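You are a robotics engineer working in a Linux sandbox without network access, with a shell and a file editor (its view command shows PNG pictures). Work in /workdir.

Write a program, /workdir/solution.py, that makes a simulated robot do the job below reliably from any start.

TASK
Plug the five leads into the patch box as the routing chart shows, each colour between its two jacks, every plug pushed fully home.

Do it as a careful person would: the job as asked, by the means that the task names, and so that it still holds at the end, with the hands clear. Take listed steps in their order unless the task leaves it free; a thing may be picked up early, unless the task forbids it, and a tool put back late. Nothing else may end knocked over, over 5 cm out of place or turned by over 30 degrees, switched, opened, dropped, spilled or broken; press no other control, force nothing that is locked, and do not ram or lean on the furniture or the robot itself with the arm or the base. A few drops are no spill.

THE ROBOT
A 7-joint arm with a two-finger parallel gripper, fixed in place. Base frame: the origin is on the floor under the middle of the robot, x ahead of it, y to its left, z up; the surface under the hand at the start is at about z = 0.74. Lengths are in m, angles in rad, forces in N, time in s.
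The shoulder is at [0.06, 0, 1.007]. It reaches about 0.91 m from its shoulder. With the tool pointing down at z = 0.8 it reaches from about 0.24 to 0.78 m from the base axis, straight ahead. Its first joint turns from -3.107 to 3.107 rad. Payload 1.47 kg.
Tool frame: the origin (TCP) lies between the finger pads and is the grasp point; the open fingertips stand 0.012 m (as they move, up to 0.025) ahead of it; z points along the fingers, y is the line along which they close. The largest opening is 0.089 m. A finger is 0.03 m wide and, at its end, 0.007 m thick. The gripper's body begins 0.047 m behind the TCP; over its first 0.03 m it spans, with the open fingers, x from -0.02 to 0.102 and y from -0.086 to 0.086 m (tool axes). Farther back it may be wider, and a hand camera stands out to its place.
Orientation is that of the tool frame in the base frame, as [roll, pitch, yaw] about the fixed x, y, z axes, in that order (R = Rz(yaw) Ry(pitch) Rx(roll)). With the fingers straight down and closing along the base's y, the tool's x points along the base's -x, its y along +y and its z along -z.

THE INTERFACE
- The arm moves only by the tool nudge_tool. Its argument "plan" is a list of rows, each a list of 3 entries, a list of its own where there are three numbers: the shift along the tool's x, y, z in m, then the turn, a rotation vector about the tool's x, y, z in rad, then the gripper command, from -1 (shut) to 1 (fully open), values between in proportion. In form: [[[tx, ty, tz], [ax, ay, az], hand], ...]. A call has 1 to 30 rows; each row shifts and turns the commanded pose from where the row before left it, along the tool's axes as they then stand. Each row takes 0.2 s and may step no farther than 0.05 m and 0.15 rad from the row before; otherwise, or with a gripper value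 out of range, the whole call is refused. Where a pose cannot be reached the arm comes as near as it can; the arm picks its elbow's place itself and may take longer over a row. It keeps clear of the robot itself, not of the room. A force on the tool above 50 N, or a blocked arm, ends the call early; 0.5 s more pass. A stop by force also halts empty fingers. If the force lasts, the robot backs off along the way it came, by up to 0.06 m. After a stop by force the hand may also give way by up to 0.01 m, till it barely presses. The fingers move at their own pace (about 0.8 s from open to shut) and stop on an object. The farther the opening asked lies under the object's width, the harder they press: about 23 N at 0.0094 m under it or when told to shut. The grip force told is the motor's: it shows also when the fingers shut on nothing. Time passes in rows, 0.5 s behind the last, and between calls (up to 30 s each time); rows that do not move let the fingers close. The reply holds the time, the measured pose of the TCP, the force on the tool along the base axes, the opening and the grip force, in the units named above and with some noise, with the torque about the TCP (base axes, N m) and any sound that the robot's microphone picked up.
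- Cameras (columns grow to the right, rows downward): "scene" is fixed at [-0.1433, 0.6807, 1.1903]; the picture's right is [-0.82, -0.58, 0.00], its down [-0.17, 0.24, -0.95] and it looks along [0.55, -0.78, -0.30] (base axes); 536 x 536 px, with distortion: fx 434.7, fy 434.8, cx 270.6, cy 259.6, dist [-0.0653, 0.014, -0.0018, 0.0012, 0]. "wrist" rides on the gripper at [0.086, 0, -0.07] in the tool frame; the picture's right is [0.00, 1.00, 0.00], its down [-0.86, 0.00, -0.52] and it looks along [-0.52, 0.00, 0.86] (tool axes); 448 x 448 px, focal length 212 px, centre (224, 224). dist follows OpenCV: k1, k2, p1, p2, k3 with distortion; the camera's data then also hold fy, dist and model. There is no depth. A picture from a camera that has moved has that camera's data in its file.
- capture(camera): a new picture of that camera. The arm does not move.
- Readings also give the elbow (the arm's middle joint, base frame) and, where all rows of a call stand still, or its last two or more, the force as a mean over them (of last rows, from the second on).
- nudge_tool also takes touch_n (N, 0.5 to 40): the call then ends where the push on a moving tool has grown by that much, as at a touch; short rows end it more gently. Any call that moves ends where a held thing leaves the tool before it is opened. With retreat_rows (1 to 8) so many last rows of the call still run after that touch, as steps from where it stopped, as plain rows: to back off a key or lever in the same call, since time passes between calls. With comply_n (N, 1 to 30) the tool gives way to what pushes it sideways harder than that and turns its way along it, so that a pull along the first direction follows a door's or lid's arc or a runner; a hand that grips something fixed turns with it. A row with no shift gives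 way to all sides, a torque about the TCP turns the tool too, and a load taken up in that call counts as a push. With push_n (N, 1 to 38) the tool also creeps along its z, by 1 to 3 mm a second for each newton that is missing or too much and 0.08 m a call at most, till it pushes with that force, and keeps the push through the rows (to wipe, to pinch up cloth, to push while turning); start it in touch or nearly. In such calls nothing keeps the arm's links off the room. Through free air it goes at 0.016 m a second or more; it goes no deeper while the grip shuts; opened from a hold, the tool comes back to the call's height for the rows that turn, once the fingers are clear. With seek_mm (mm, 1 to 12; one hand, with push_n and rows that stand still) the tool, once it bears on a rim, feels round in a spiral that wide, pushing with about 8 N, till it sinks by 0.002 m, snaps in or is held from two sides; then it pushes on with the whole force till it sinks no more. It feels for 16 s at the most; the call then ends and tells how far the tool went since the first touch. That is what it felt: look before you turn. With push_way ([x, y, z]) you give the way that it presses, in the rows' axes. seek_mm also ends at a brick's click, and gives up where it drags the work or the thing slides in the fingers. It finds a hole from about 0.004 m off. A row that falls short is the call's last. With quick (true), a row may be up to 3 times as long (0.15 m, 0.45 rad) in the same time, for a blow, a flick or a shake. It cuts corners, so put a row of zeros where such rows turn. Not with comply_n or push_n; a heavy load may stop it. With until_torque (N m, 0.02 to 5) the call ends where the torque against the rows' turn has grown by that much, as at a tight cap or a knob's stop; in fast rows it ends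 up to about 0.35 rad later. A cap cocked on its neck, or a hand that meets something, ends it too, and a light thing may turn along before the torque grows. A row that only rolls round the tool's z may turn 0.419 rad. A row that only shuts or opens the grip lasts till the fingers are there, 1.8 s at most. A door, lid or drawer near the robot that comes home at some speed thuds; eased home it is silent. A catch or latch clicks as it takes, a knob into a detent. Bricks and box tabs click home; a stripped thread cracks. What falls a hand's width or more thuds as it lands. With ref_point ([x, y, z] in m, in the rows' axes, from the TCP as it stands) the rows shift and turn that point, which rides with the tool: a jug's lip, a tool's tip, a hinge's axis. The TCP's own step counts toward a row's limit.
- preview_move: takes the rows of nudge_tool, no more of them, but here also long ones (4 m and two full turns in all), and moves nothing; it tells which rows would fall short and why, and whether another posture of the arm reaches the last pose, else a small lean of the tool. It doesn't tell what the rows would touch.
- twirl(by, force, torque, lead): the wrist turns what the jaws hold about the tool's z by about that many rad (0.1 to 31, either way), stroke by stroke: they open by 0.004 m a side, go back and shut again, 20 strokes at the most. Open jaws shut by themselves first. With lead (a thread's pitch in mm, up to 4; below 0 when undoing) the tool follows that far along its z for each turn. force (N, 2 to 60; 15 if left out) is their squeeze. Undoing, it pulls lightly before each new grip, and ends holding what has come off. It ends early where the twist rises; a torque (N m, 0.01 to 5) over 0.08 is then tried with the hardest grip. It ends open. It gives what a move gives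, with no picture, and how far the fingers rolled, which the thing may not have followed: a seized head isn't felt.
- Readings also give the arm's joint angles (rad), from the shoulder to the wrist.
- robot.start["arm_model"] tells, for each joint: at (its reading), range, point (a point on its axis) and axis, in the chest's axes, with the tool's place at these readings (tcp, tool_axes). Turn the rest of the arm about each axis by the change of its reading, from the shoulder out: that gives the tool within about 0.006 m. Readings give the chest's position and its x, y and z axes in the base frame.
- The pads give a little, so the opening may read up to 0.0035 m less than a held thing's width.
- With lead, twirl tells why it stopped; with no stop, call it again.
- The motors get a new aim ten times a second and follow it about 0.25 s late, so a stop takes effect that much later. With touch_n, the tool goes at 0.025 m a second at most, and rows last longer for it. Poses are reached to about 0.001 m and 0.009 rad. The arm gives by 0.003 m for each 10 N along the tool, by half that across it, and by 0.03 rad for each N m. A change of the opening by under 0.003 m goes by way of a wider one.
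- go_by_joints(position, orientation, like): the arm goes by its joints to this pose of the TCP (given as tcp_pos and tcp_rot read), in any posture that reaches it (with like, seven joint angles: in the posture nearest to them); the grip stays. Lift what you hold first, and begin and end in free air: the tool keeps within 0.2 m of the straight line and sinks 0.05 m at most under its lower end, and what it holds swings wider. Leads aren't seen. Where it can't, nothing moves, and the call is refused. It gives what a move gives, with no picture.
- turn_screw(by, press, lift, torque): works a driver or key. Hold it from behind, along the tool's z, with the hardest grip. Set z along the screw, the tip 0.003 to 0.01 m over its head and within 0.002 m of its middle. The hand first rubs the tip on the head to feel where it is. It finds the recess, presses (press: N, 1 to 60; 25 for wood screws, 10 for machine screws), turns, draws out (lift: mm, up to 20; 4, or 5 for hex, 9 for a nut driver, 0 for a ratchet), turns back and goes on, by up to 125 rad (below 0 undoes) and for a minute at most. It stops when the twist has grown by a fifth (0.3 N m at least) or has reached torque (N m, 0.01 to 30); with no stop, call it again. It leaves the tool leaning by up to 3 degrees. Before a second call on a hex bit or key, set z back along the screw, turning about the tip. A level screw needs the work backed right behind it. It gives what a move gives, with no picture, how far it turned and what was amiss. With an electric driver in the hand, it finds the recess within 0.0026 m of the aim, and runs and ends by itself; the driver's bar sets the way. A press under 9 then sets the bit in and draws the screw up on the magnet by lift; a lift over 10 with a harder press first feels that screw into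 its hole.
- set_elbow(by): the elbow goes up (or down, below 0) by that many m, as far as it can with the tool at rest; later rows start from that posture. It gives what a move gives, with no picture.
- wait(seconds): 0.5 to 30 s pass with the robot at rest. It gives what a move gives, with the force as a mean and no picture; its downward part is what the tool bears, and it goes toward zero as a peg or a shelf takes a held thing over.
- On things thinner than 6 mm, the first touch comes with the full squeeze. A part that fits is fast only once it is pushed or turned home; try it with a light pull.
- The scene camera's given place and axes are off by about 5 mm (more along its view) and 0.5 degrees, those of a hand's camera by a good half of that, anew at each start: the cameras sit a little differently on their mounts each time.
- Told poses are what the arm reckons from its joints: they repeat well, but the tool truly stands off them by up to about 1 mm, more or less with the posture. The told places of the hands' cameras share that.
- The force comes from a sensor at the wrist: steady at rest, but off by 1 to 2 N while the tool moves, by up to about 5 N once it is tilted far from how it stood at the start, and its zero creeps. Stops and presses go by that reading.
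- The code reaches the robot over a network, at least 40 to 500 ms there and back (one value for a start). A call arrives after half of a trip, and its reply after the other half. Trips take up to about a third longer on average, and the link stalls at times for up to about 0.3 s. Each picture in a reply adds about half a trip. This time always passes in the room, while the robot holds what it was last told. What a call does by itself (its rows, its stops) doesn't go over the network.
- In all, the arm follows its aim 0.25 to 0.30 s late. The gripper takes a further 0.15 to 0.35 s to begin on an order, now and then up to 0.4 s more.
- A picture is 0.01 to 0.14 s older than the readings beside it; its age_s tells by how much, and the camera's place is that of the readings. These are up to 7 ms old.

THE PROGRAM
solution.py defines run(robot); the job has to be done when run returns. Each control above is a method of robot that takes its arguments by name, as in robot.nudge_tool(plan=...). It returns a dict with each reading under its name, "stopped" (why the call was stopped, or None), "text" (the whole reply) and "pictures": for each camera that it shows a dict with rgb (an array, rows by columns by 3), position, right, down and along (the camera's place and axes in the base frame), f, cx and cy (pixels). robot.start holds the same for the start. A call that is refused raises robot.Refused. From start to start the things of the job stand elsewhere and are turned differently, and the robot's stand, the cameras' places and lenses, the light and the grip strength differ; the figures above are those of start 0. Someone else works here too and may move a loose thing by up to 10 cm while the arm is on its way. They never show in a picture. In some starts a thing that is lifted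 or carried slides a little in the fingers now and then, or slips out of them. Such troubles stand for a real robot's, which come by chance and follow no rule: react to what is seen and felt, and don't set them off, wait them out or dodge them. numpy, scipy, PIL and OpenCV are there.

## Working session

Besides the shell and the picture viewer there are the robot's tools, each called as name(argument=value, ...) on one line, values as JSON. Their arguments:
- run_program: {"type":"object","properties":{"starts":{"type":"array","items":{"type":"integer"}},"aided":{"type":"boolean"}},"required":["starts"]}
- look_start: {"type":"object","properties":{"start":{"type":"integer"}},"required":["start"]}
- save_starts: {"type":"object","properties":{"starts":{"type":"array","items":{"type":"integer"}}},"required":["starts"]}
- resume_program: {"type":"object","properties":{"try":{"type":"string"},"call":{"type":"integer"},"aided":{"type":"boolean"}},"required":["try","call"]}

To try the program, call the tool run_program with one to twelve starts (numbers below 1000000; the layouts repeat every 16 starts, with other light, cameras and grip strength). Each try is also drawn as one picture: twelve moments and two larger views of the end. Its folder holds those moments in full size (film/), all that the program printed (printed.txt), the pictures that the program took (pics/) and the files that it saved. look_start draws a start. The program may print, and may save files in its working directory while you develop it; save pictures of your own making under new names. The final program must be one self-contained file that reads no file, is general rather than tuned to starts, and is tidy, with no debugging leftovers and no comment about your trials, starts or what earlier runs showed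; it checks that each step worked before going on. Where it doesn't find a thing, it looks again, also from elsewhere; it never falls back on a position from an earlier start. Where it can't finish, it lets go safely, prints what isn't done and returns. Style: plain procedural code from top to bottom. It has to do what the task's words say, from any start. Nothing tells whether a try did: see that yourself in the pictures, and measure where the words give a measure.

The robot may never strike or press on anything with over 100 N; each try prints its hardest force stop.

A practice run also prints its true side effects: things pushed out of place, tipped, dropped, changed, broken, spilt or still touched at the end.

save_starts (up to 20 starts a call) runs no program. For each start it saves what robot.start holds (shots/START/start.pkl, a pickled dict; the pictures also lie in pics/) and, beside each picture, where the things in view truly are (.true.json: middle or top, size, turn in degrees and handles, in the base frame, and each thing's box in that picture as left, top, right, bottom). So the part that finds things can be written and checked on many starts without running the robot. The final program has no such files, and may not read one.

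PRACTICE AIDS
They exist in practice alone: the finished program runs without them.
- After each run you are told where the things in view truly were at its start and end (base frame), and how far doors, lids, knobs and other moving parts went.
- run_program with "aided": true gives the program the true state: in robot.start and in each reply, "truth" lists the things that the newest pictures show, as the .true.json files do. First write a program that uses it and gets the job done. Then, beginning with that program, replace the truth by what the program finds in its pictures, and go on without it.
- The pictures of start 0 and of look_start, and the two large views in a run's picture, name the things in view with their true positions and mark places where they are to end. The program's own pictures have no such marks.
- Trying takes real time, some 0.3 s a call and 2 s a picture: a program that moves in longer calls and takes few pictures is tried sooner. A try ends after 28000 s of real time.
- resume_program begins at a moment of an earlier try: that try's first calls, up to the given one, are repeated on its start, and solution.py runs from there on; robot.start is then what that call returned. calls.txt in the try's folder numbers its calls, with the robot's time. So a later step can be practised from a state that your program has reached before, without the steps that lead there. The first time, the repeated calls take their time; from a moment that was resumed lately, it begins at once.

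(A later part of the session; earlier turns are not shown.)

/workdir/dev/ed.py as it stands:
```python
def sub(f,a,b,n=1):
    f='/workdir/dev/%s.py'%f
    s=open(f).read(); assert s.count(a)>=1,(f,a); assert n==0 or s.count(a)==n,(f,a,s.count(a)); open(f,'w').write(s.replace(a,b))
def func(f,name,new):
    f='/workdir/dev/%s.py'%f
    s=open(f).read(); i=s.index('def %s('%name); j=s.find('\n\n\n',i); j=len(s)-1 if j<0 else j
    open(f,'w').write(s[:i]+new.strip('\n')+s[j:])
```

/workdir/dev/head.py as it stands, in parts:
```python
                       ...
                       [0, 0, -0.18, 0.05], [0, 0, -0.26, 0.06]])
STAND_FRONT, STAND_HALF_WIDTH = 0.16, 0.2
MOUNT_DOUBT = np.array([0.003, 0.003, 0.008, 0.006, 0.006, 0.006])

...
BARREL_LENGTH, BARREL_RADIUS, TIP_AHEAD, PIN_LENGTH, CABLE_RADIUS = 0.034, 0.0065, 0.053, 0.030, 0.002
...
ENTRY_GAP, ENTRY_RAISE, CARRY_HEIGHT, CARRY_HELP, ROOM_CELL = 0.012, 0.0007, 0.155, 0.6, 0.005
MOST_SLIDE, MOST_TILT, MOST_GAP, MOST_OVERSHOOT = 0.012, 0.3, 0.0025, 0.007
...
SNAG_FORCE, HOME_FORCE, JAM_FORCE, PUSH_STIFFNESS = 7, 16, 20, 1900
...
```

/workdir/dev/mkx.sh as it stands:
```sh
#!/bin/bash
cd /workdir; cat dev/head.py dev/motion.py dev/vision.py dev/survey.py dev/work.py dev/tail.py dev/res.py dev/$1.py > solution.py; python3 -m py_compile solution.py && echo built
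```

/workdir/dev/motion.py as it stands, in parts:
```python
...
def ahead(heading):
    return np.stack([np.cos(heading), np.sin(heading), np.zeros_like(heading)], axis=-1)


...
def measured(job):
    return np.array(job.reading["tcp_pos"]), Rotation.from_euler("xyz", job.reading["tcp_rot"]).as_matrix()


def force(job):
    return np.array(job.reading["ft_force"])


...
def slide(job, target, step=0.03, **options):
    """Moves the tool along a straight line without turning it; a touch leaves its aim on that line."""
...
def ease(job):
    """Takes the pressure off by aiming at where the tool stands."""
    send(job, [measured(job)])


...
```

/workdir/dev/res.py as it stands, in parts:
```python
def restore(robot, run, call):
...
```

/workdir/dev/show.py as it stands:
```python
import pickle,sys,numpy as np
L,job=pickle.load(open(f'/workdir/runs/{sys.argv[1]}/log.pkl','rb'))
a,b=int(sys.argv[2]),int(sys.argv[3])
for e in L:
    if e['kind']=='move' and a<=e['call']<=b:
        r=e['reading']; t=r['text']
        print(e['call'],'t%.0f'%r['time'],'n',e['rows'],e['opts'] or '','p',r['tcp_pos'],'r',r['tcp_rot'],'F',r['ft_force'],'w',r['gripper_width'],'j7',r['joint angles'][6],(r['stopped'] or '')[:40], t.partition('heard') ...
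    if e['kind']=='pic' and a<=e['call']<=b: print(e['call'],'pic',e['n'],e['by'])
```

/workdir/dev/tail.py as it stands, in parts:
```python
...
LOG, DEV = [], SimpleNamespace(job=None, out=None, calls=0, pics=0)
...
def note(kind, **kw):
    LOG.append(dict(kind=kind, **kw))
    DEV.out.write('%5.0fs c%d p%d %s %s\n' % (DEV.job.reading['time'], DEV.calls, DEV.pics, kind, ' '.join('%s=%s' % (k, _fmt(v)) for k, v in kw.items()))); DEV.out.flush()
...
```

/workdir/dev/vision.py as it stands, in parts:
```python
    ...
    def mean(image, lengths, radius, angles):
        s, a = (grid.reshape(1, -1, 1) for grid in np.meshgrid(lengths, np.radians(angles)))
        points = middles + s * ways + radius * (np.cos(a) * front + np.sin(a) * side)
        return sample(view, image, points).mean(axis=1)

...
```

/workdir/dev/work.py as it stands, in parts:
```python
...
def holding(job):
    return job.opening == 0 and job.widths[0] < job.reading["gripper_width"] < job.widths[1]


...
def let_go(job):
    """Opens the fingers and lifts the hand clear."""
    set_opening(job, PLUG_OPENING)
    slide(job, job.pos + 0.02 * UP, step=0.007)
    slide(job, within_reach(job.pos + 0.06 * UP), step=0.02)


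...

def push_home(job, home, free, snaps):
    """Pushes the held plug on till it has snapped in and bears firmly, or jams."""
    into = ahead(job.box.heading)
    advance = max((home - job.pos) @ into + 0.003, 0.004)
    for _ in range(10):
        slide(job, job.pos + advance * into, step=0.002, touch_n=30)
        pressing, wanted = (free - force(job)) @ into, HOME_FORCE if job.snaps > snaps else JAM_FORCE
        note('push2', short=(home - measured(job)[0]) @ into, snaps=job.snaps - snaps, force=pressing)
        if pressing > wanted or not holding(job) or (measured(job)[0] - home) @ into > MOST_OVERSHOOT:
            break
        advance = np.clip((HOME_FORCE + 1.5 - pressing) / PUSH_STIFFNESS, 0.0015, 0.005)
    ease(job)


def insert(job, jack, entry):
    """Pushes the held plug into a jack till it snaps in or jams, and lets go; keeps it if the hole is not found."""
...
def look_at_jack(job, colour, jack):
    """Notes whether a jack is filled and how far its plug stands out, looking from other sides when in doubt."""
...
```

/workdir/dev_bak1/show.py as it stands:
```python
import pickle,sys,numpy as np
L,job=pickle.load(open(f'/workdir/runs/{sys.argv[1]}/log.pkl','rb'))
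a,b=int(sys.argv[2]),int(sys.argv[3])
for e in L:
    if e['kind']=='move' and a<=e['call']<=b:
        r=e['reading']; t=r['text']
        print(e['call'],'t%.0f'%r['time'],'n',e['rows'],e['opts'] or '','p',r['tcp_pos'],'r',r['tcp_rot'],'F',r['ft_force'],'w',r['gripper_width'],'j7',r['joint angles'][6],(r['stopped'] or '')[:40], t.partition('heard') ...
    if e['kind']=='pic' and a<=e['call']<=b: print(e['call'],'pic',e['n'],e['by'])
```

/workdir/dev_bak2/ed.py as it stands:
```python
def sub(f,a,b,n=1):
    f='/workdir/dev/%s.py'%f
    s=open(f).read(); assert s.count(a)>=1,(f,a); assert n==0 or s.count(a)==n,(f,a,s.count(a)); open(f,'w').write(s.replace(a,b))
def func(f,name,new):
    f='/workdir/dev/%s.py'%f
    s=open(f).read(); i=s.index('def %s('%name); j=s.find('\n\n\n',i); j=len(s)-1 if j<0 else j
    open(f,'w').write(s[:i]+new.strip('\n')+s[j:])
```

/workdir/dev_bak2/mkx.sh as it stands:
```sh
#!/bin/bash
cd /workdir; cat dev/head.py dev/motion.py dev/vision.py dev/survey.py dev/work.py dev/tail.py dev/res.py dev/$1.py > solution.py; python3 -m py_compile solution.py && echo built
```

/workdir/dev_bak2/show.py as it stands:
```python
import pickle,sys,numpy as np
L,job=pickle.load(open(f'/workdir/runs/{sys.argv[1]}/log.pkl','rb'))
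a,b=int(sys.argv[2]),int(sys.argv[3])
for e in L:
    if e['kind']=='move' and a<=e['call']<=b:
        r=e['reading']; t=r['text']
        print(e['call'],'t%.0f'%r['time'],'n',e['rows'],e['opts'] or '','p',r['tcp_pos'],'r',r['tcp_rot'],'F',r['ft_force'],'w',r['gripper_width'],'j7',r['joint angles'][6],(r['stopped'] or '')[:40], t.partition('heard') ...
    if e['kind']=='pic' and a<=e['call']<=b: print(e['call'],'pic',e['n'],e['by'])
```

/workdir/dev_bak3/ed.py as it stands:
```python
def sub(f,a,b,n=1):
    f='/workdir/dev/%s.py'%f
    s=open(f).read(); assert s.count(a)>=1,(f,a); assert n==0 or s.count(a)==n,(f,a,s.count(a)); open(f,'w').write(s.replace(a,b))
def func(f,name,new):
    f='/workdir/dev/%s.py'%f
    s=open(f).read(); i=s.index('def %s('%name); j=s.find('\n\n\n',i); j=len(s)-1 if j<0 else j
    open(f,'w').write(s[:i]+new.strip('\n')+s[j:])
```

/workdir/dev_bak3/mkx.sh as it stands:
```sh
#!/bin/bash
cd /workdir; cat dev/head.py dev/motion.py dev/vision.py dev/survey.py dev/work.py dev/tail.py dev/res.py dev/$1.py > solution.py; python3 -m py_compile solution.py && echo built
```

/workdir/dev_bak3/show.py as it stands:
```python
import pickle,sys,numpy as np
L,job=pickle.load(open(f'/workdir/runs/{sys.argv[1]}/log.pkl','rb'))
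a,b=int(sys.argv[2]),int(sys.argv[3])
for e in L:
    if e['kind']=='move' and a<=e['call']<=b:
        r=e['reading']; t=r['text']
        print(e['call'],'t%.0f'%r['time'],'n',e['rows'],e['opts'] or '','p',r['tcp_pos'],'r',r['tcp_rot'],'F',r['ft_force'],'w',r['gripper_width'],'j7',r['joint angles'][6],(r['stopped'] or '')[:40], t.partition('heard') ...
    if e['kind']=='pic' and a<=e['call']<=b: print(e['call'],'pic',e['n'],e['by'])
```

resume_program(try="030_start366", call=227, aided=true)

```text
start 366: the program ran to its end; ended at 1007 s after 221 calls; force stops 0; side effects: none; picture: runs/031_start366/film.png
truly, at the start (base frame, m): blue lead middle [0.592, -0.281, 0.743]; blue plug middle [0.57, -0.139, 0.746], turned -177.0 degrees; blue plug middle [0.611, -0.139, 0.746], turned -173.0 degrees; orange lead middle [0.335, -0.256, 0.742]; orange plug middle [0.345, -0.113, 0.746], turned 173.0 degrees; orange plug middle [0.384, -0.122, 0.746], turned -157.0 degrees; green lead middle [0.647, -0.276, 0.744]; green plug middle [0.661, -0.134, 0.746], turned 173.0 degrees; green plug middle [0.698, -0.142, 0.746], turned 164.0 degrees; red lead middle [0.444, -0.263, 0.742]; red plug middle [0.424, -0.121, 0.746], turned -6.0 degrees; red plug middle [0.464, -0.121, 0.746], turned -144.0 degrees; yellow lead middle [0.518, -0.263, 0.742]; yellow plug middle [0.498, -0.121, 0.746], turned -175.0 degrees; yellow plug middle [0.538, -0.121, 0.746], turned -80.0 degrees; patch box middle [0.534, 0.171, 0.792], turned -85.0 degrees
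truly, at the end (base frame, m): blue lead middle [0.393, 0.19, 0.777]; blue plug middle [0.49, 0.311, 0.818], turned 94.0 degrees; blue plug middle [0.419, 0.209, 0.766], turned 91.0 degrees; orange lead middle [0.345, 0.228, 0.763]; orange plug middle [0.495, 0.264, 0.818], turned 94.0 degrees; orange plug middle [0.411, 0.305, 0.766], turned 96.0 degrees; green lead middle [0.384, 0.105, 0.781]; green plug middle [0.499, 0.216, 0.818], turned 43.0 degrees; green plug middle [0.428, 0.113, 0.766], turned -87.0 degrees; red lead middle [0.376, 0.167, 0.766]; red plug middle [0.415, 0.257, 0.766], turned -95.0 degrees; red plug middle [0.503, 0.168, 0.818], turned -86.0 degrees; yellow lead middle [0.35, 0.047, 0.78]; yellow plug middle [0.432, 0.066, 0.766], turned 96.0 degrees; yellow plug middle [0.516, 0.025, 0.818], turned -85.0 degrees; patch box middle [0.534, 0.171, 0.792], turned -85.0 degrees
All five leads are plugged in.
```

```bash
cd /workdir && python3 dev/brief.py 031 | cut -c1-300; python3 dev/show.py 031_start366 0 8 | cut -c1-220
```

```text
== 031_start366 end 996s c217 p53 seeks 4 All five leads are plugged in.

536s c0 p0 blue,(1,0) push1 16.6 seek -0.3 p2(-0.3 s1 10N) p2(-0.7 s1 17N) seat-1.0
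568s c17 p4 green,(0,4) take0.96 spot[-0.06,-0.28] r0.057 box5+5 h-0/2 push1 16.7 seek 9.2 p2(6.5 s0 17N) p2(5.0 s0 17N) p2(3.3 s0 17N) p2(2.7 s0 20N) p2(1.8 s0 21N)
      c50 p10 NOSNAP jack=(0, 4) seat3.5 seat3.5 seat3.5 seat3.5 seat3.5 seat3.5
      c76 p20 UNPLUG jack=(0, 4)
      c80 p20 REPUSH gap=0.0035 push1 11.1 p2(3.4 s0 11N) p2(0.1 s1 11N) p2(-1.5 s1 15N) p2(-1.7 s1 17N) seat-1.0
725s c91 p21 yellow,(0,5) take0.94 spot[-0.03,-0.33] r0.058 box2+7 h-0/1 push1 15.7 p2(4.4 s0 11N) p2(0.7 s1 12N) p2(-0.7 s1 15N) p2(-0.8 s1 18N) seat-0.5
822s c128 p28 yellow,(1,6) take0.95 box3+4 h-1/-0 push1 28.0 seek 0.5 p2(0.3 s1 9N) p2(-1.2 s1 17N) seat-1.0
885s c157 p35 green,(1,2) take0.95 box4+9 h-0/1 push1 16.1 seek 1.4 p2(1.2 s0 11N) p2(-1.2 s1 11N) p2(-2.2 s1 18N) seat-1.5
958s c191 p42 inspect,(9,9) seat-1.0 seat-0.5 seat-1.0 seat-0.5 seat-0.5 seat-2.0 seat-0.5 seat-1.0 seat-1.5 seat-1.0
1 t540 n 17 {'touch_n': 6} p [0.4608, 0.3094, 0.8375] r [-3.14, -0.012, -3.056] F [2.1, -0.8, -3.4] w 0.0127 j7 -2.765 stopped in row 15: the force on the tool 
2 t544 n 5 {'push_n': 15, 'seek_mm': 6, 'push_way': [-0.9999999999999999, 1.5544373755708462e-16, 0.0]} p [0.4777, 0.3108, 0.8383] r [-3.126, -0.032, -3.052] F [-1.1, -1.4, -0.3] w 0.0127 j7 -2.789 stopped in row 5: it s
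stopped in ro
3 t545 n 2 {'touch_n': 30} p [0.4777, 0.3109, 0.8384] r [-3.123, -0.037, -3.054] F [-10.7, -4.8, 4.3] w 0.0127 j7 -2.787  
4 t546 n 2 {'touch_n': 30} p [0.4781, 0.311, 0.8382] r [-3.122, -0.045, -3.053] F [-17.5, -5.8, 6.1] w 0.0127 j7 -2.793  
5 t547 n 1  p [0.4781, 0.311, 0.8382] r [-3.122, -0.045, -3.054] F [-1.6, -0.8, -0.1] w 0.0127 j7 -2.791  
6 t548 n 1  p [0.4782, 0.311, 0.8383] r [-3.122, -0.045, -3.054] F [-0.7, -0.2, 0.5] w 0.0217 j7 -2.791  
7 t549 n 3  p [0.4783, 0.3115, 0.8588] r [-3.122, -0.045, -3.053] F [-0.6, -0.5, 0.3] w 0.0217 j7 -2.77  
8 t550 n 3  p [0.4783, 0.3109, 0.9189] r [-3.122, -0.044, -3.054] F [-0.3, -0.4, 0.1] w 0.0217 j7 -2.721  
```

```bash
cd /workdir && python3 dev/show.py 031_start366 41 52 | cut -c1-250; python3 - <<'EOF'
import pickle,numpy as np
from scipy.spatial.transform import Rotation
I=pickle.load(open('/workdir/dev/ins.pkl','rb'))
print('in-hole cases: P1 force (into, left, up), kind, n2')
rows=[]
for c in I:
    if not c['tags']: continue
    h=c['heading']; A=np.array([[np.cos(h),np.sin(h),0],[-np.sin(h),np.cos(h),0],[0,0,1]])
    k0=c['tags'][0][0]-1; r0=c['moves'][k0]['reading']
    F=lambda k:A@(np.array(c['moves'][k]['reading']['ft_force'])-r0['ft_force'])
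    T=c['tags']; p1=T[0][1]['short']*1e3
    p2=[(k,e) for k,e in T if e['kind']=='push2']; s=[k for k,e in T if e['kind']=='seek']
    pre=[e['force'] for k,e in p2 if e['snaps']==0]
    rows.append((p1,*F(T[0][0]),len(s),len(p2),max(pre,default=0),c['tilt'],c['step'][1][0], bool(s) and not c['moves'][s[0]]['reading']['stopped']))
R=np.array(rows,float)
for a,b in((6,12),(12,14),(14,16),(16,20),(20,31)):
    m=(R[:,0]>=a)&(R[:,0]<b)
    print(a,b,m.sum(),'F',R[m,1:4].mean(0).round(1),'sd',R[m,1:4].std(0).round(1),'friction before snap pct',np.percentile(R[m,6],[50,75,90,100]).round(0),'timeouts',R[m,9].sum())
m=(R[:,0]<16)
print(np.corrcoef(R[m,3],R[m,6])[0,1],np.corrcoef(R[m,7],R[m,6])[0,1],np.corrcoef(np.abs(R[m,2]),R[m,6])[0,1])
for r in R[m][np.argsort(-R[m,6])[:14]]: print(r.round(1))
EOF
```

```text
41 t646 n 4  p [0.3717, 0.1096, 0.7854] r [3.14, -0.002, -3.049] F [-0.9, -0.6, 0.3] w 0.0127 j7 -2.901  
42 pic 10 plug_in
43 t649 n 17 {'touch_n': 6} p [0.3971, 0.1108, 0.7843] r [-3.141, -0.007, -3.054] F [1.7, -2.0, -3.7] w 0.0127 j7 -2.916 stopped in row 15: the force on the tool 
44 t652 n 5 {'push_n': 15, 'seek_mm': 6, 'push_way': [-0.9999999999999999, 1.5544373755708462e-16, 0.0]} p [0.4046, 0.1108, 0.785] r [3.141, -0.023, -3.04] F [-1.7, -1.1, 0.4] w 0.0127 j7 -2.941 stopped in row 5: it sank and bears agai 
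45 t654 n 7 {'touch_n': 30} p [0.4073, 0.1109, 0.7839] r [-3.14, -0.04, -3.038] F [-18.2, -2.3, 7.8] w 0.0127 j7 -2.948  
46 t655 n 1 {'touch_n': 30} p [0.4088, 0.1112, 0.784] r [-3.14, -0.04, -3.038] F [-18.3, -2.2, 7.6] w 0.0127 j7 -2.948  
47 t656 n 1 {'touch_n': 30} p [0.4105, 0.1112, 0.7842] r [-3.14, -0.04, -3.038] F [-18.2, -2.2, 7.3] w 0.0127 j7 -2.95  
48 t656 n 1 {'touch_n': 30} p [0.4111, 0.1113, 0.7838] r [-3.14, -0.043, -3.039] F [-20.6, -2.2, 8.9] w 0.0127 j7 -2.95  
49 t657 n 1 {'touch_n': 30} p [0.412, 0.1116, 0.7836] r [-3.138, -0.047, -3.039] F [-22.1, -2.4, 9.6] w 0.0127 j7 -2.951  
50 t658 n 1  p [0.4122, 0.1117, 0.7839] r [-3.138, -0.052, -3.041] F [-1.4, -0.3, 0.4] w 0.0127 j7 -2.951  
51 t659 n 1  p [0.4119, 0.1115, 0.7829] r [-3.14, -0.04, -3.04] F [-1.2, -0.7, -0.1] w 0.0217 j7 -2.948  
52 t660 n 3  p [0.4118, 0.1116, 0.8032] r [-3.14, -0.04, -3.04] F [-1.0, -0.5, -0.3] w 0.0217 j7 -2.946  
in-hole cases: P1 force (into, left, up), kind, n2
6 12 159 F [ 0.2 -0.1 -0.9] sd [1.6 1.  0.9] friction before snap pct [ 9.  9. 10. 18.] timeouts 0.0
12 14 27 F [ 0.9  0.1 -0.7] sd [0.9 0.9 0.8] friction before snap pct [ 9.  9. 10. 18.] timeouts 0.0
14 16 35 F [ 2.7 -0.1 -2.2] sd [0.3 1.2 1.4] friction before snap pct [10. 11. 14. 20.] timeouts 0.0
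16 20 49 F [ 2.2 -0.2 -1.1] sd [1.3 1.5 0.9] friction before snap pct [10. 12. 14. 22.] timeouts 1.0
20 31 105 F [-0.5 -0.1  0.7] sd [0.6 0.7 0.6] friction before snap pct [11. 12. 13. 14.] timeouts 0.0
-0.2178253338621431 0.2187173523120245 -0.018634572882903273
[15.2  2.8 -0.5 -3.5  0.   1.  20.5  1.9  0.   0. ]
[14.4  2.5  0.1 -1.2  0.   7.  18.3  4.7  0.   0. ]
[12.4  2.4 -0.3 -4.3  0.   7.  18.2 -0.4  0.   0. ]
[11.4  0.7  0.6 -1.3  0.   6.  17.6  0.1  0.   0. ]
[15.9  2.4  2.1 -1.6  0.   7.  15.6  0.1  0.   0. ]
[11.8  3.  -1.7 -2.8  0.   7.  15.1  1.5  0.   0. ]
[15.9  2.9  0.9 -1.7  0.   7.  15.1  1.   0.   0. ]
[11.2  0.5  0.3 -0.7  0.   6.  14.7  0.1  0.   0. ]
[11.2 -0.2  0.3 -0.5  0.   5.  14.4  0.1  0.   0. ]
[15.6  2.8 -1.2 -1.5  0.   4.  13.1  0.6  0.   0. ]
[14.8  3.2 -1.  -2.2  0.   5.  13.   7.5  0.   0. ]
[15.1  2.4 -1.8 -3.4  0.   4.  12.4  7.9  0.   0. ]
[12.   0.8 -0.6 -0.8  0.   3.  12.3  1.   1.   0. ]
[11.5  1.3  0.9 -1.1  0.   3.  12.   1.   0.   0. ]
```

```bash
cd /workdir && python3 - <<'EOF'
exec(open('dev/ed.py').read())
func('work','push_home','''
def push_home(job, home, free, snaps):
    """Pushes the held plug on, giving way to loads from the side, till it has snapped in and bears firmly, or jams."""
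    into = ahead(job.box.heading)
    advance, aside = max((home - job.pos) @ into + 0.003, 0.004), np.zeros(3)
    for _ in range(10):
        slide(job, job.pos + advance * into + aside * ARM_GIVE, step=0.002, touch_n=30)
        pressing, wanted = (free - force(job)) @ into, HOME_FORCE if job.snaps > snaps else JAM_FORCE
        note('push2', short=(home - measured(job)[0]) @ into, snaps=job.snaps - snaps, force=pressing)
        if pressing > wanted or not holding(job) or (measured(job)[0] - home) @ into > MOST_OVERSHOOT:
            break
        advance = np.clip((HOME_FORCE + 1.5 - pressing) / PUSH_STIFFNESS, 0.0015, 0.005)
        aside = force(job) - free + pressing * into
    ease(job)
''')
sub('head','STAND_FRONT, STAND_HALF_WIDTH = 0.16, 0.2\n','ARM_GIVE = np.array([0.00015, 0.00015, 0.0003])\nSTAND_FRONT, STAND_HALF_WIDTH = 0.16, 0.2\n')
EOF
cat > dev/x3.py <<'EOF'
def _run(robot):
    run, call, colour, tier = open('/workdir/dev/x1.txt').read().split()
    job = restore(robot, run, int(call))
    L, old = pickle.load(open('/workdir/runs/%s/log.pkl' % run, 'rb'))
    e = [e for e in L if e['kind'] == 'pic' and e['call'] <= int(call)][-1]
    job.opening = 0.0
    jack = job.routing[colour][int(tier)]
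    note('step', step=(colour, jack))
    home = e['cmd'][0] + (ENTRY_GAP + PIN_LENGTH) * ahead(job.box.heading)
    push_home(job, home, np.array(e['reading']['ft_force']), 0)
    let_go(job)
    look_at_jack(job, colour, jack)
EOF
python3 dev/show.py 030_start363 309 314 | cut -c1-200; python3 dev/show.py 029_start355 194 202 | cut -c1-200;  python3 dev/show.py 030_start366 478 482 | cut -c1-200; python3 dev/show.py 030_start360 46 58 | cut -c1-200; sed -n 1,3p runs/031_start366/calls.txt; wc -l runs/031_start366/calls.txt; grep -n "capture" runs/031_start366/calls.txt | sed -n 50,62p
```

```text
309 t759 n 4  p [0.3667, 0.0728, 0.7881] r [-3.136, 0.003, 3.105] F [0.3, 0.6, -0.5] w 0.0128 j7 -2.822  
310 pic 64 plug_in
311 t763 n 18 {'touch_n': 6} p [0.3959, 0.0714, 0.7867] r [-3.135, -0.009, 3.108] F [2.7, 0.2, -4.8] w 0.0128 j7 -2.878 stopped in row 18: the force on the tool 
312 t765 n 8 {'touch_n': 30} p [0.4016, 0.0713, 0.7863] r [-3.137, -0.011, 3.108] F [-17.1, -0.1, 4.7] w 0.0128 j7 -2.892  
313 t766 n 1 {'touch_n': 30} p [0.4027, 0.0711, 0.7862] r [-3.137, -0.012, 3.11] F [-17.9, 0.5, 5.4] w 0.0128 j7 -2.897  
314 t767 n 1 {'touch_n': 30} p [0.4047, 0.0711, 0.7861] r [-3.136, -0.012, 3.112] F [-14.6, 0.7, 2.2] w 0.0128 j7 -2.902  
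194 t512 n 4  p [0.3843, 0.157, 0.838] r [3.138, 0.047, 3.016] F [-0.1, -0.1, -0.2] w 0.0129 j7 -1.698  
195 pic 43 plug_in
196 t516 n 17 {'touch_n': 6} p [0.4077, 0.155, 0.838] r [3.138, 0.047, 3.017] F [-3.4, 0.9, 1.5] w 0.0129 j7 -1.74 stopped in row 15: the force on the tool 
197 t520 n 5 {'push_n': 15, 'seek_mm': 6, 'push_way': [-0.9989062868351978, -3.826703259251435e-17, 0.04675713978760574]} p [0.4229, 0.1538, 0.8382] r [-3.14, 0.014, 3.021] F [-2.2, 0.5, 0.4] w 0.0129
198 t521 n 4 {'touch_n': 30} p [0.4237, 0.1541, 0.8379] r [-3.136, 0.003, 3.028] F [-15.4, -0.3, 4.2] w 0.0129 j7 -1.801  
199 t522 n 1 {'touch_n': 30} p [0.4238, 0.1542, 0.8377] r [-3.135, 0.002, 3.03] F [-18.1, -0.4, 4.7] w 0.0129 j7 -1.803  
200 t524 n 1 {'touch_n': 30} p [0.4239, 0.1542, 0.8376] r [-3.135, -0.002, 3.03] F [-19.9, -0.2, 4.0] w 0.0129 j7 -1.806  
201 t524 n 1 {'touch_n': 30} p [0.424, 0.1543, 0.8376] r [-3.133, -0.005, 3.032] F [-22.6, -0.5, 4.9] w 0.0129 j7 -1.808  
202 t526 n 1  p [0.424, 0.1544, 0.8375] r [-3.133, -0.007, 3.032] F [-4.0, 0.1, 1.0] w 0.0129 j7 -1.81  
478 t1171 n 4  p [0.3712, 0.0415, 0.7859] r [-3.14, 0.002, -2.969] F [-0.8, -1.0, -0.3] w 0.0127 j7 -3.012  
479 pic 104 plug_in
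480 t1175 n 17 {'touch_n': 6} p [0.3984, 0.0454, 0.7854] r [-3.138, -0.005, -2.972] F [2.0, -1.0, -3.8] w 0.0127 j7 -3.06 stopped in row 16: the force on the tool 
481 t1178 n 10 {'touch_n': 30} p [0.4053, 0.0466, 0.7832] r [3.14, -0.026, -2.97] F [-20.5, -7.3, 8.7] w 0.0127 j7 -3.053  
482 t1179 n 1  p [0.4052, 0.0466, 0.7836] r [3.14, -0.025, -2.971] F [-3.7, -3.1, 7.1] w 0.0127 j7 -3.025  
46 t109 n 10  p [0.473, 0.2653, 1.1545] r [3.138, 0.597, -2.972] F [0.9, -0.4, 1.1] w 0.0129 j7 -2.379  
47 t123 n 13 {'touch_n': 7} p [0.3361, 0.1388, 0.895] r [-3.142, 0.0, 2.737] F [0.1, -0.2, -0.1] w 0.0129 j7 -2.046  
48 t124 n 3 {'touch_n': 7} p [0.3382, 0.138, 0.8952] r [3.14, 0.0, 2.737] F [-0.1, 0.1, -0.2] w 0.0129 j7 -2.053  
49 pic 14 plug_in
50 t126 n 4  p [0.3367, 0.1385, 0.8757] r [3.138, -0.082, 2.737] F [-0.1, 0.0, -0.4] w 0.0129 j7 -2.136  
51 t130 n 17 {'touch_n': 4} p [0.3371, 0.1382, 0.7932] r [-3.138, -0.085, 2.736] F [-0.3, -0.2, -0.5] w 0.0129 j7 -2.262  
52 t132 n 4  p [0.3359, 0.1387, 0.7874] r [-3.138, -0.085, 2.736] F [-0.2, -0.1, -0.4] w 0.0129 j7 -2.278  
53 pic 15 plug_in
54 t136 n 17 {'touch_n': 6} p [0.3621, 0.1275, 0.787] r [-3.136, -0.091, 2.739] F [2.1, -1.0, -1.6] w 0.0129 j7 -2.402 stopped in row 16: the force on the tool 
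55 t138 n 9 {'touch_n': 30} p [0.3683, 0.1248, 0.7867] r [-3.137, -0.094, 2.738] F [-17.1, 6.9, 3.9] w 0.0129 j7 -2.438  
56 t139 n 1 {'touch_n': 30} p [0.371, 0.1236, 0.7865] r [-3.138, -0.094, 2.738] F [-13.4, 6.6, 1.5] w 0.0129 j7 -2.452  
57 t140 n 1 {'touch_n': 30} p [0.3719, 0.1232, 0.7866] r [-3.138, -0.096, 2.738] F [-13.8, 7.1, 0.4] w 0.0129 j7 -2.459  
58 t141 n 1 {'touch_n': 30} p [0.3728, 0.1227, 0.7864] r [-3.136, -0.096, 2.742] F [-13.5, 8.9, -0.1] w 0.0129 j7 -2.464  
1 1.7 s nudge_tool
2 7.5 s go_by_joints
3 9.7 s nudge_tool
448 runs/031_start366/calls.txt
227:227 535.6 s capture
237:237 551.8 s capture
240:240 563.0 s capture
242:242 565.4 s capture
244:244 568.0 s capture
246:246 572.0 s capture
248:248 576.8 s capture
250:250 578.4 s capture
254:254 584.2 s capture
265:265 638.8 s capture
269:269 645.8 s capture
282:282 662.7 s capture
284:284 664.4 s capture
```

```bash
cd /workdir && python3 - <<'EOF'
exec(open('dev/ed.py').read())
func('work','push_home','''
def push_home(job, home, free, snaps):
    """Pushes the held plug on, giving way to loads from the side, till it has snapped in and bears firmly, or jams."""
    into = ahead(job.box.heading)
    advance, aside = max((home - job.pos) @ into + 0.003, 0.004), np.zeros(3)
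    for _ in range(10):
        slide(job, job.pos + advance * into + aside * ARM_GIVE, step=0.002, touch_n=30)
        pressing = (free - force(job)) @ into
        aside = force(job) - free + pressing * into
        note('push2', short=(home - measured(job)[0]) @ into, snaps=job.snaps - snaps, force=pressing)
        firm = pressing > HOME_FORCE if job.snaps > snaps else pressing > JAM_FORCE and np.linalg.norm(aside) < 5
        if firm or not holding(job) or (measured(job)[0] - home) @ into > MOST_OVERSHOOT:
            break
        advance = (pressing < JAM_FORCE) * np.clip((HOME_FORCE + 1.5 - pressing) / PUSH_STIFFNESS, 0.0015, 0.005)
    ease(job)
''')
EOF
echo "031_start366 44 green 0" > dev/x1.txt; bash dev/mkx.sh x3
```

```text
built
```

resume_program(try="031_start366", call=271, aided=true)

```text
start 366: the program ran to its end; ended at 666 s after 11 calls; force stops 0; side effects: none; picture: runs/032_start366/film.png
truly, at the start (base frame, m): blue lead middle [0.592, -0.281, 0.743]; blue plug middle [0.57, -0.139, 0.746], turned -177.0 degrees; blue plug middle [0.611, -0.139, 0.746], turned -173.0 degrees; orange lead middle [0.335, -0.256, 0.742]; orange plug middle [0.345, -0.113, 0.746], turned 173.0 degrees; orange plug middle [0.384, -0.122, 0.746], turned -157.0 degrees; green lead middle [0.647, -0.276, 0.744]; green plug middle [0.661, -0.134, 0.746], turned 173.0 degrees; green plug middle [0.698, -0.142, 0.746], turned 164.0 degrees; red lead middle [0.444, -0.263, 0.742]; red plug middle [0.424, -0.121, 0.746], turned -6.0 degrees; red plug middle [0.464, -0.121, 0.746], turned -144.0 degrees; yellow lead middle [0.518, -0.263, 0.742]; yellow plug middle [0.498, -0.121, 0.746], turned -175.0 degrees; yellow plug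 middle [0.538, -0.121, 0.746], turned -80.0 degrees; patch box middle [0.534, 0.171, 0.792], turned -85.0 degrees
truly, at the end (base frame, m): blue lead middle [0.394, 0.19, 0.777]; blue plug middle [0.49, 0.312, 0.818], turned 95.0 degrees; blue plug middle [0.419, 0.209, 0.766], turned 93.0 degrees; orange lead middle [0.346, 0.228, 0.763]; orange plug middle [0.495, 0.264, 0.818], turned 94.0 degrees; orange plug middle [0.411, 0.305, 0.766], turned 96.0 degrees; green lead middle [0.301, 0.029, 0.746]; green plug middle [0.383, -0.116, 0.747], turned 158.0 degrees; green plug middle [0.427, 0.113, 0.766], turned -81.0 degrees; red lead middle [0.374, 0.169, 0.766]; red plug middle [0.415, 0.257, 0.766], turned -95.0 degrees; red plug middle [0.503, 0.168, 0.818], turned -86.0 degrees; yellow lead middle [0.518, -0.263, 0.742]; yellow plug middle [0.498, -0.121, 0.746], turned -151.0 degrees; yellow plug middle [0.537, -0.121, 0.747], turned -162.0 degrees; patch box middle [0.534, 0.171, 0.792], turned -85.0 degrees
```

```bash
cd /workdir && python3 dev/brief.py 032 | cut -c1-300; python3 dev/show.py 032_start366 0 9 | cut -c1-200; echo "030_start363 311 green 0" > dev/x1.txt
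```

```text
== 032_start366 end 666s c11 p1 seeks 0 

656s c0 p0 green,(0,4) p2(-5.0 s0 10N) p2(-5.3 s0 15N) p2(-5.4 s0 15N) p2(-5.4 s0 18N) p2(-5.6 s0 20N) seat-1.5
1 t657 n 2 {'touch_n': 30} p [0.4187, 0.1124, 0.7855] r [-3.14, -0.113, -3.051] F [-10.7, -2.6, 4.5] w 0.0127 j7 -2.964  
2 t658 n 3 {'touch_n': 30} p [0.419, 0.1124, 0.7853] r [-3.138, -0.124, -3.051] F [-15.5, -1.8, 5.6] w 0.0127 j7 -2.967  
3 t659 n 2 {'touch_n': 30} p [0.4191, 0.1124, 0.7853] r [-3.138, -0.128, -3.049] F [-16.3, -1.6, 2.4] w 0.0127 j7 -2.967  
4 t660 n 1 {'touch_n': 30} p [0.4191, 0.1123, 0.7853] r [-3.138, -0.132, -3.049] F [-19.0, -2.0, 3.5] w 0.0127 j7 -2.969  
5 t661 n 1 {'touch_n': 30} p [0.4193, 0.1123, 0.7853] r [-3.136, -0.138, -3.049] F [-21.2, -1.2, 1.2] w 0.0127 j7 -2.971  
6 t662 n 1  p [0.4192, 0.1123, 0.7853] r [-3.138, -0.136, -3.049] F [-2.1, -0.8, 0.2] w 0.0127 j7 -2.969  
7 t663 n 1  p [0.4193, 0.1123, 0.7853] r [-3.138, -0.135, -3.049] F [-1.1, -0.7, -0.1] w 0.0217 j7 -2.969  
8 t664 n 3  p [0.4192, 0.1124, 0.8051] r [-3.138, -0.135, -3.049] F [-1.0, -0.8, -0.3] w 0.0217 j7 -2.967  
9 t665 n 3  p [0.4191, 0.1123, 0.8649] r [-3.138, -0.135, -3.049] F [-1.0, -0.6, -0.3] w 0.0217 j7 -2.962  
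```

resume_program(try="030_start363", call=311, aided=true)

```text
start 363: the program ran to its end; ended at 779 s after 14 calls; force stops 0; side effects: none; picture: runs/033_start363/film.png
truly, at the start (base frame, m): blue lead middle [0.594, -0.309, 0.743]; blue plug middle [0.556, -0.179, 0.746], turned -180.0 degrees; blue plug middle [0.616, -0.156, 0.747], turned 20.0 degrees; orange lead middle [0.349, -0.33, 0.742]; orange plug middle [0.327, -0.188, 0.746], turned -167.0 degrees; orange plug middle [0.367, -0.188, 0.746], turned -134.0 degrees; green lead middle [0.631, -0.22, 0.743]; red lead middle [0.279, -0.177, 0.734]; red plug middle [0.33, -0.044, 0.746], turned 149.0 degrees; red plug middle [0.364, -0.064, 0.746], turned 149.0 degrees; yellow lead middle [0.462, -0.271, 0.742]; yellow plug middle [0.425, -0.132, 0.746], turned -168.0 degrees; yellow plug middle [0.465, -0.128, 0.746], turned -138.0 degrees; patch box middle [0.534, 0.115, 0.792], turned -91.0 degrees
truly, at the end (base frame, m): blue lead middle [0.363, 0.174, 0.773]; blue plug middle [0.424, 0.166, 0.766], turned -91.0 degrees; blue plug middle [0.507, 0.259, 0.818], turned -92.0 degrees; orange lead middle [0.352, 0.193, 0.764]; orange plug middle [0.505, 0.211, 0.818], turned 85.0 degrees; orange plug middle [0.427, 0.262, 0.766], turned -94.0 degrees; green lead middle [0.298, 0.199, 0.75]; green plug middle [0.375, 0.392, 0.747], turned -18.0 degrees; green plug middle [0.412, 0.07, 0.766], turned -95.0 degrees; red lead middle [0.358, 0.203, 0.768]; red plug middle [0.503, 0.116, 0.818], turned 89.0 degrees; red plug middle [0.426, 0.213, 0.766], turned 89.0 degrees; yellow lead middle [0.279, -0.042, 0.738]; yellow plug middle [0.421, 0.022, 0.766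], turned -93.0 degrees; yellow plug middle [0.384, -0.181, 0.747], turned -135.0 degrees; patch box middle [0.534, 0.115, 0.792], turned -91.0 degrees
```

```bash
cd /workdir && python3 dev/brief.py 033 | cut -c1-300; python3 dev/show.py 033_start363 0 9 | cut -c1-200; echo "030_start360 54 orange 0" > dev/x1.txt
```

```text
== 033_start363 end 779s c14 p3 seeks 0 

763s c0 p0 green,(0,4) p2(6.3 s0 17N) p2(6.1 s0 18N) p2(6.0 s0 19N) p2(5.9 s0 21N) seat7.5 seat7.5 seat8.0
1 t765 n 8 {'touch_n': 30} p [0.402, 0.0711, 0.7863] r [-3.137, -0.01, 3.11] F [-17.2, 0.1, 4.9] w 0.0128 j7 -2.896  
2 t766 n 2 {'touch_n': 30} p [0.4022, 0.0711, 0.7865] r [-3.137, -0.017, 3.112] F [-17.3, 1.4, 2.0] w 0.0128 j7 -2.899  
3 t767 n 1 {'touch_n': 30} p [0.4023, 0.0711, 0.7865] r [-3.135, -0.017, 3.112] F [-19.0, 0.3, 2.9] w 0.0128 j7 -2.899  
4 t768 n 1 {'touch_n': 30} p [0.4024, 0.071, 0.7867] r [-3.135, -0.021, 3.112] F [-20.3, 1.2, 2.2] w 0.0128 j7 -2.901  
5 t769 n 1  p [0.4023, 0.0709, 0.7864] r [-3.14, -0.014, 3.112] F [2.2, -0.1, -5.9] w 0.0128 j7 -2.904  
6 t771 n 1  p [0.4023, 0.0709, 0.7862] r [-3.14, -0.009, 3.112] F [0.0, 1.3, 0.1] w 0.0216 j7 -2.902  
7 t772 n 3  p [0.4003, 0.0719, 0.8082] r [-3.14, -0.009, 3.114] F [0.0, 0.9, -0.4] w 0.0216 j7 -2.88  
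8 t774 n 4  p [0.3996, 0.0715, 0.868] r [-3.14, -0.009, 3.112] F [0.0, 0.9, -0.1] w 0.0216 j7 -2.854  
9 t775 n 3  p [0.4083, 0.0716, 0.8661] r [-3.14, -0.009, 3.112] F [0.3, 0.9, -0.1] w 0.0216 j7 -2.864  
```

resume_program(try="030_start360", call=54, aided=true)

```text
start 360: the program ran to its end; ended at 151 s after 13 calls; force stops 0; side effects: none; picture: runs/034_start360/film.png
truly, at the start (base frame, m): blue lead middle [0.495, -0.472, 0.742]; blue plug middle [0.472, -0.33, 0.746], turned -7.0 degrees; blue plug middle [0.512, -0.329, 0.746], turned -4.0 degrees; orange lead middle [0.22, -0.48, 0.742]; orange plug middle [0.216, -0.337, 0.746], turned 179.0 degrees; orange plug middle [0.255, -0.341, 0.746], turned -151.0 degrees; green lead middle [0.62, -0.435, 0.742]; green plug middle [0.643, -0.293, 0.746], turned -24.0 degrees; green plug middle [0.681, -0.305, 0.746], turned 172.0 degrees; red lead middle [0.339, -0.498, 0.742]; red plug middle [0.317, -0.357, 0.746], turned -5.0 degrees; red plug middle [0.357, -0.358, 0.746], turned -174.0 degrees; yellow lead middle [0.418, -0.463, 0.742]; yellow plug middle [0.398, -0.321, 0.746], turned -175.0 degrees; yellow plug middle [0.438, -0.321, 0.746], turned -80.0 degrees; patch box middle [0.434, -0.059, 0.792], turned -113.0 degrees
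truly, at the end (base frame, m): blue lead middle [0.495, -0.472, 0.742]; orange lead middle [0.281, 0.217, 0.746]; orange plug middle [0.387, 0.117, 0.766], turned -109.0 degrees; orange plug middle [0.411, 0.294, 0.747], turned -67.0 degrees; green lead middle [0.62, -0.435, 0.742]; red lead middle [0.339, -0.498, 0.742]; red plug middle [0.317, -0.357, 0.746], turned -5.0 degrees; red plug middle [0.357, -0.358, 0.746], turned -174.0 degrees; yellow lead middle [0.418, -0.463, 0.742]; yellow plug middle [0.398, -0.321, 0.746], turned -175.0 degrees; patch box middle [0.434, -0.059, 0.792], turned -113.0 degrees; routing chart middle [0.737, 0.006, 0.879], turned -93.0 degrees
```

```bash
cd /workdir && python3 dev/brief.py 034 | cut -c1-300; python3 dev/show.py 034_start360 0 9 | cut -c1-200
```

```text
== 034_start360 end 151s c13 p1 seeks 0 

136s c0 p0 orange,(0,0) p2(7.6 s0 19N) p2(7.3 s0 18N) p2(5.0 s0 17N) p2(3.0 s0 16N) p2(1.6 s0 17N) p2(0.4 s0 17N) p2(-1.5 s1 18N) seat-0.5
1 t138 n 9 {'touch_n': 30} p [0.3683, 0.1245, 0.7866] r [-3.136, -0.094, 2.745] F [-17.9, 7.1, 4.1] w 0.0129 j7 -2.447  
2 t140 n 2 {'touch_n': 30} p [0.3686, 0.1244, 0.7869] r [-3.135, -0.1, 2.744] F [-15.9, 9.0, -2.0] w 0.0129 j7 -2.452  
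3 t140 n 1 {'touch_n': 30} p [0.3708, 0.1237, 0.7865] r [-3.132, -0.098, 2.74] F [-15.3, 7.5, -0.1] w 0.0129 j7 -2.454  
4 t141 n 1 {'touch_n': 30} p [0.3726, 0.123, 0.7868] r [-3.135, -0.1, 2.74] F [-14.5, 7.8, -1.8] w 0.0129 j7 -2.464  
5 t142 n 1 {'touch_n': 30} p [0.374, 0.1227, 0.7865] r [-3.133, -0.096, 2.738] F [-15.6, 7.2, 1.0] w 0.0129 j7 -2.464  
6 t143 n 1 {'touch_n': 30} p [0.375, 0.122, 0.7866] r [-3.133, -0.1, 2.74] F [-15.5, 7.9, -1.9] w 0.0129 j7 -2.473  
7 t144 n 1 {'touch_n': 30} p [0.3768, 0.1214, 0.7864] r [-3.133, -0.098, 2.738] F [-16.3, 6.9, 0.3] w 0.0129 j7 -2.478  : snap
8 t145 n 1  p [0.377, 0.1213, 0.7862] r [-3.14, -0.092, 2.735] F [5.3, -0.2, -9.4] w 0.0129 j7 -2.471  
9 t147 n 1  p [0.377, 0.1215, 0.7861] r [-3.136, -0.089, 2.735] F [-0.2, -0.1, -0.1] w 0.0217 j7 -2.464  
```

```bash
cd /workdir && python3 - <<'EOF'
exec(open('dev/ed.py').read())
func('work','push_home','''
def push_home(job, home, free, snaps):
    """Pushes the held plug on till it has snapped in and bears firmly, or jams."""
    into = ahead(job.box.heading)
    advance = max((home - job.pos) @ into + 0.003, 0.004)
    for _ in range(10):
        slide(job, job.pos + advance * into, step=0.002, touch_n=30)
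        pressing, wanted = (free - force(job)) @ into, HOME_FORCE if job.snaps > snaps else JAM_FORCE
        note('push2', short=(home - measured(job)[0]) @ into, snaps=job.snaps - snaps, force=pressing)
        if pressing > wanted or not holding(job) or (measured(job)[0] - home) @ into > MOST_OVERSHOOT:
            break
        advance = np.clip((HOME_FORCE + 1.5 - pressing) / PUSH_STIFFNESS, 0.0015, 0.005)
    ease(job)
''')
sub('head','ARM_GIVE = np.array([0.00015, 0.00015, 0.0003])\n','')
EOF
cat > dev/jams.py <<'EOF'


_plain_push, _plain_hole = push_home, find_hole
def push_home(job, home, free, snaps):
    if not hasattr(DEV, 'rng'): DEV.rng = np.random.default_rng(int(abs(job.pos @ [1e4, 1e5, 1e6])))
    into = ahead(job.box.heading)
    if job.snaps == snaps and (home - job.pos) @ into > 0.005 and DEV.rng.random() < 0.45:
        note('FAKEJAM', short=(home - job.pos) @ into); ease(job); return
    return _plain_push(job, home, free, snaps)
EOF
bash dev/mkx.sh jams
```

```text
built
```

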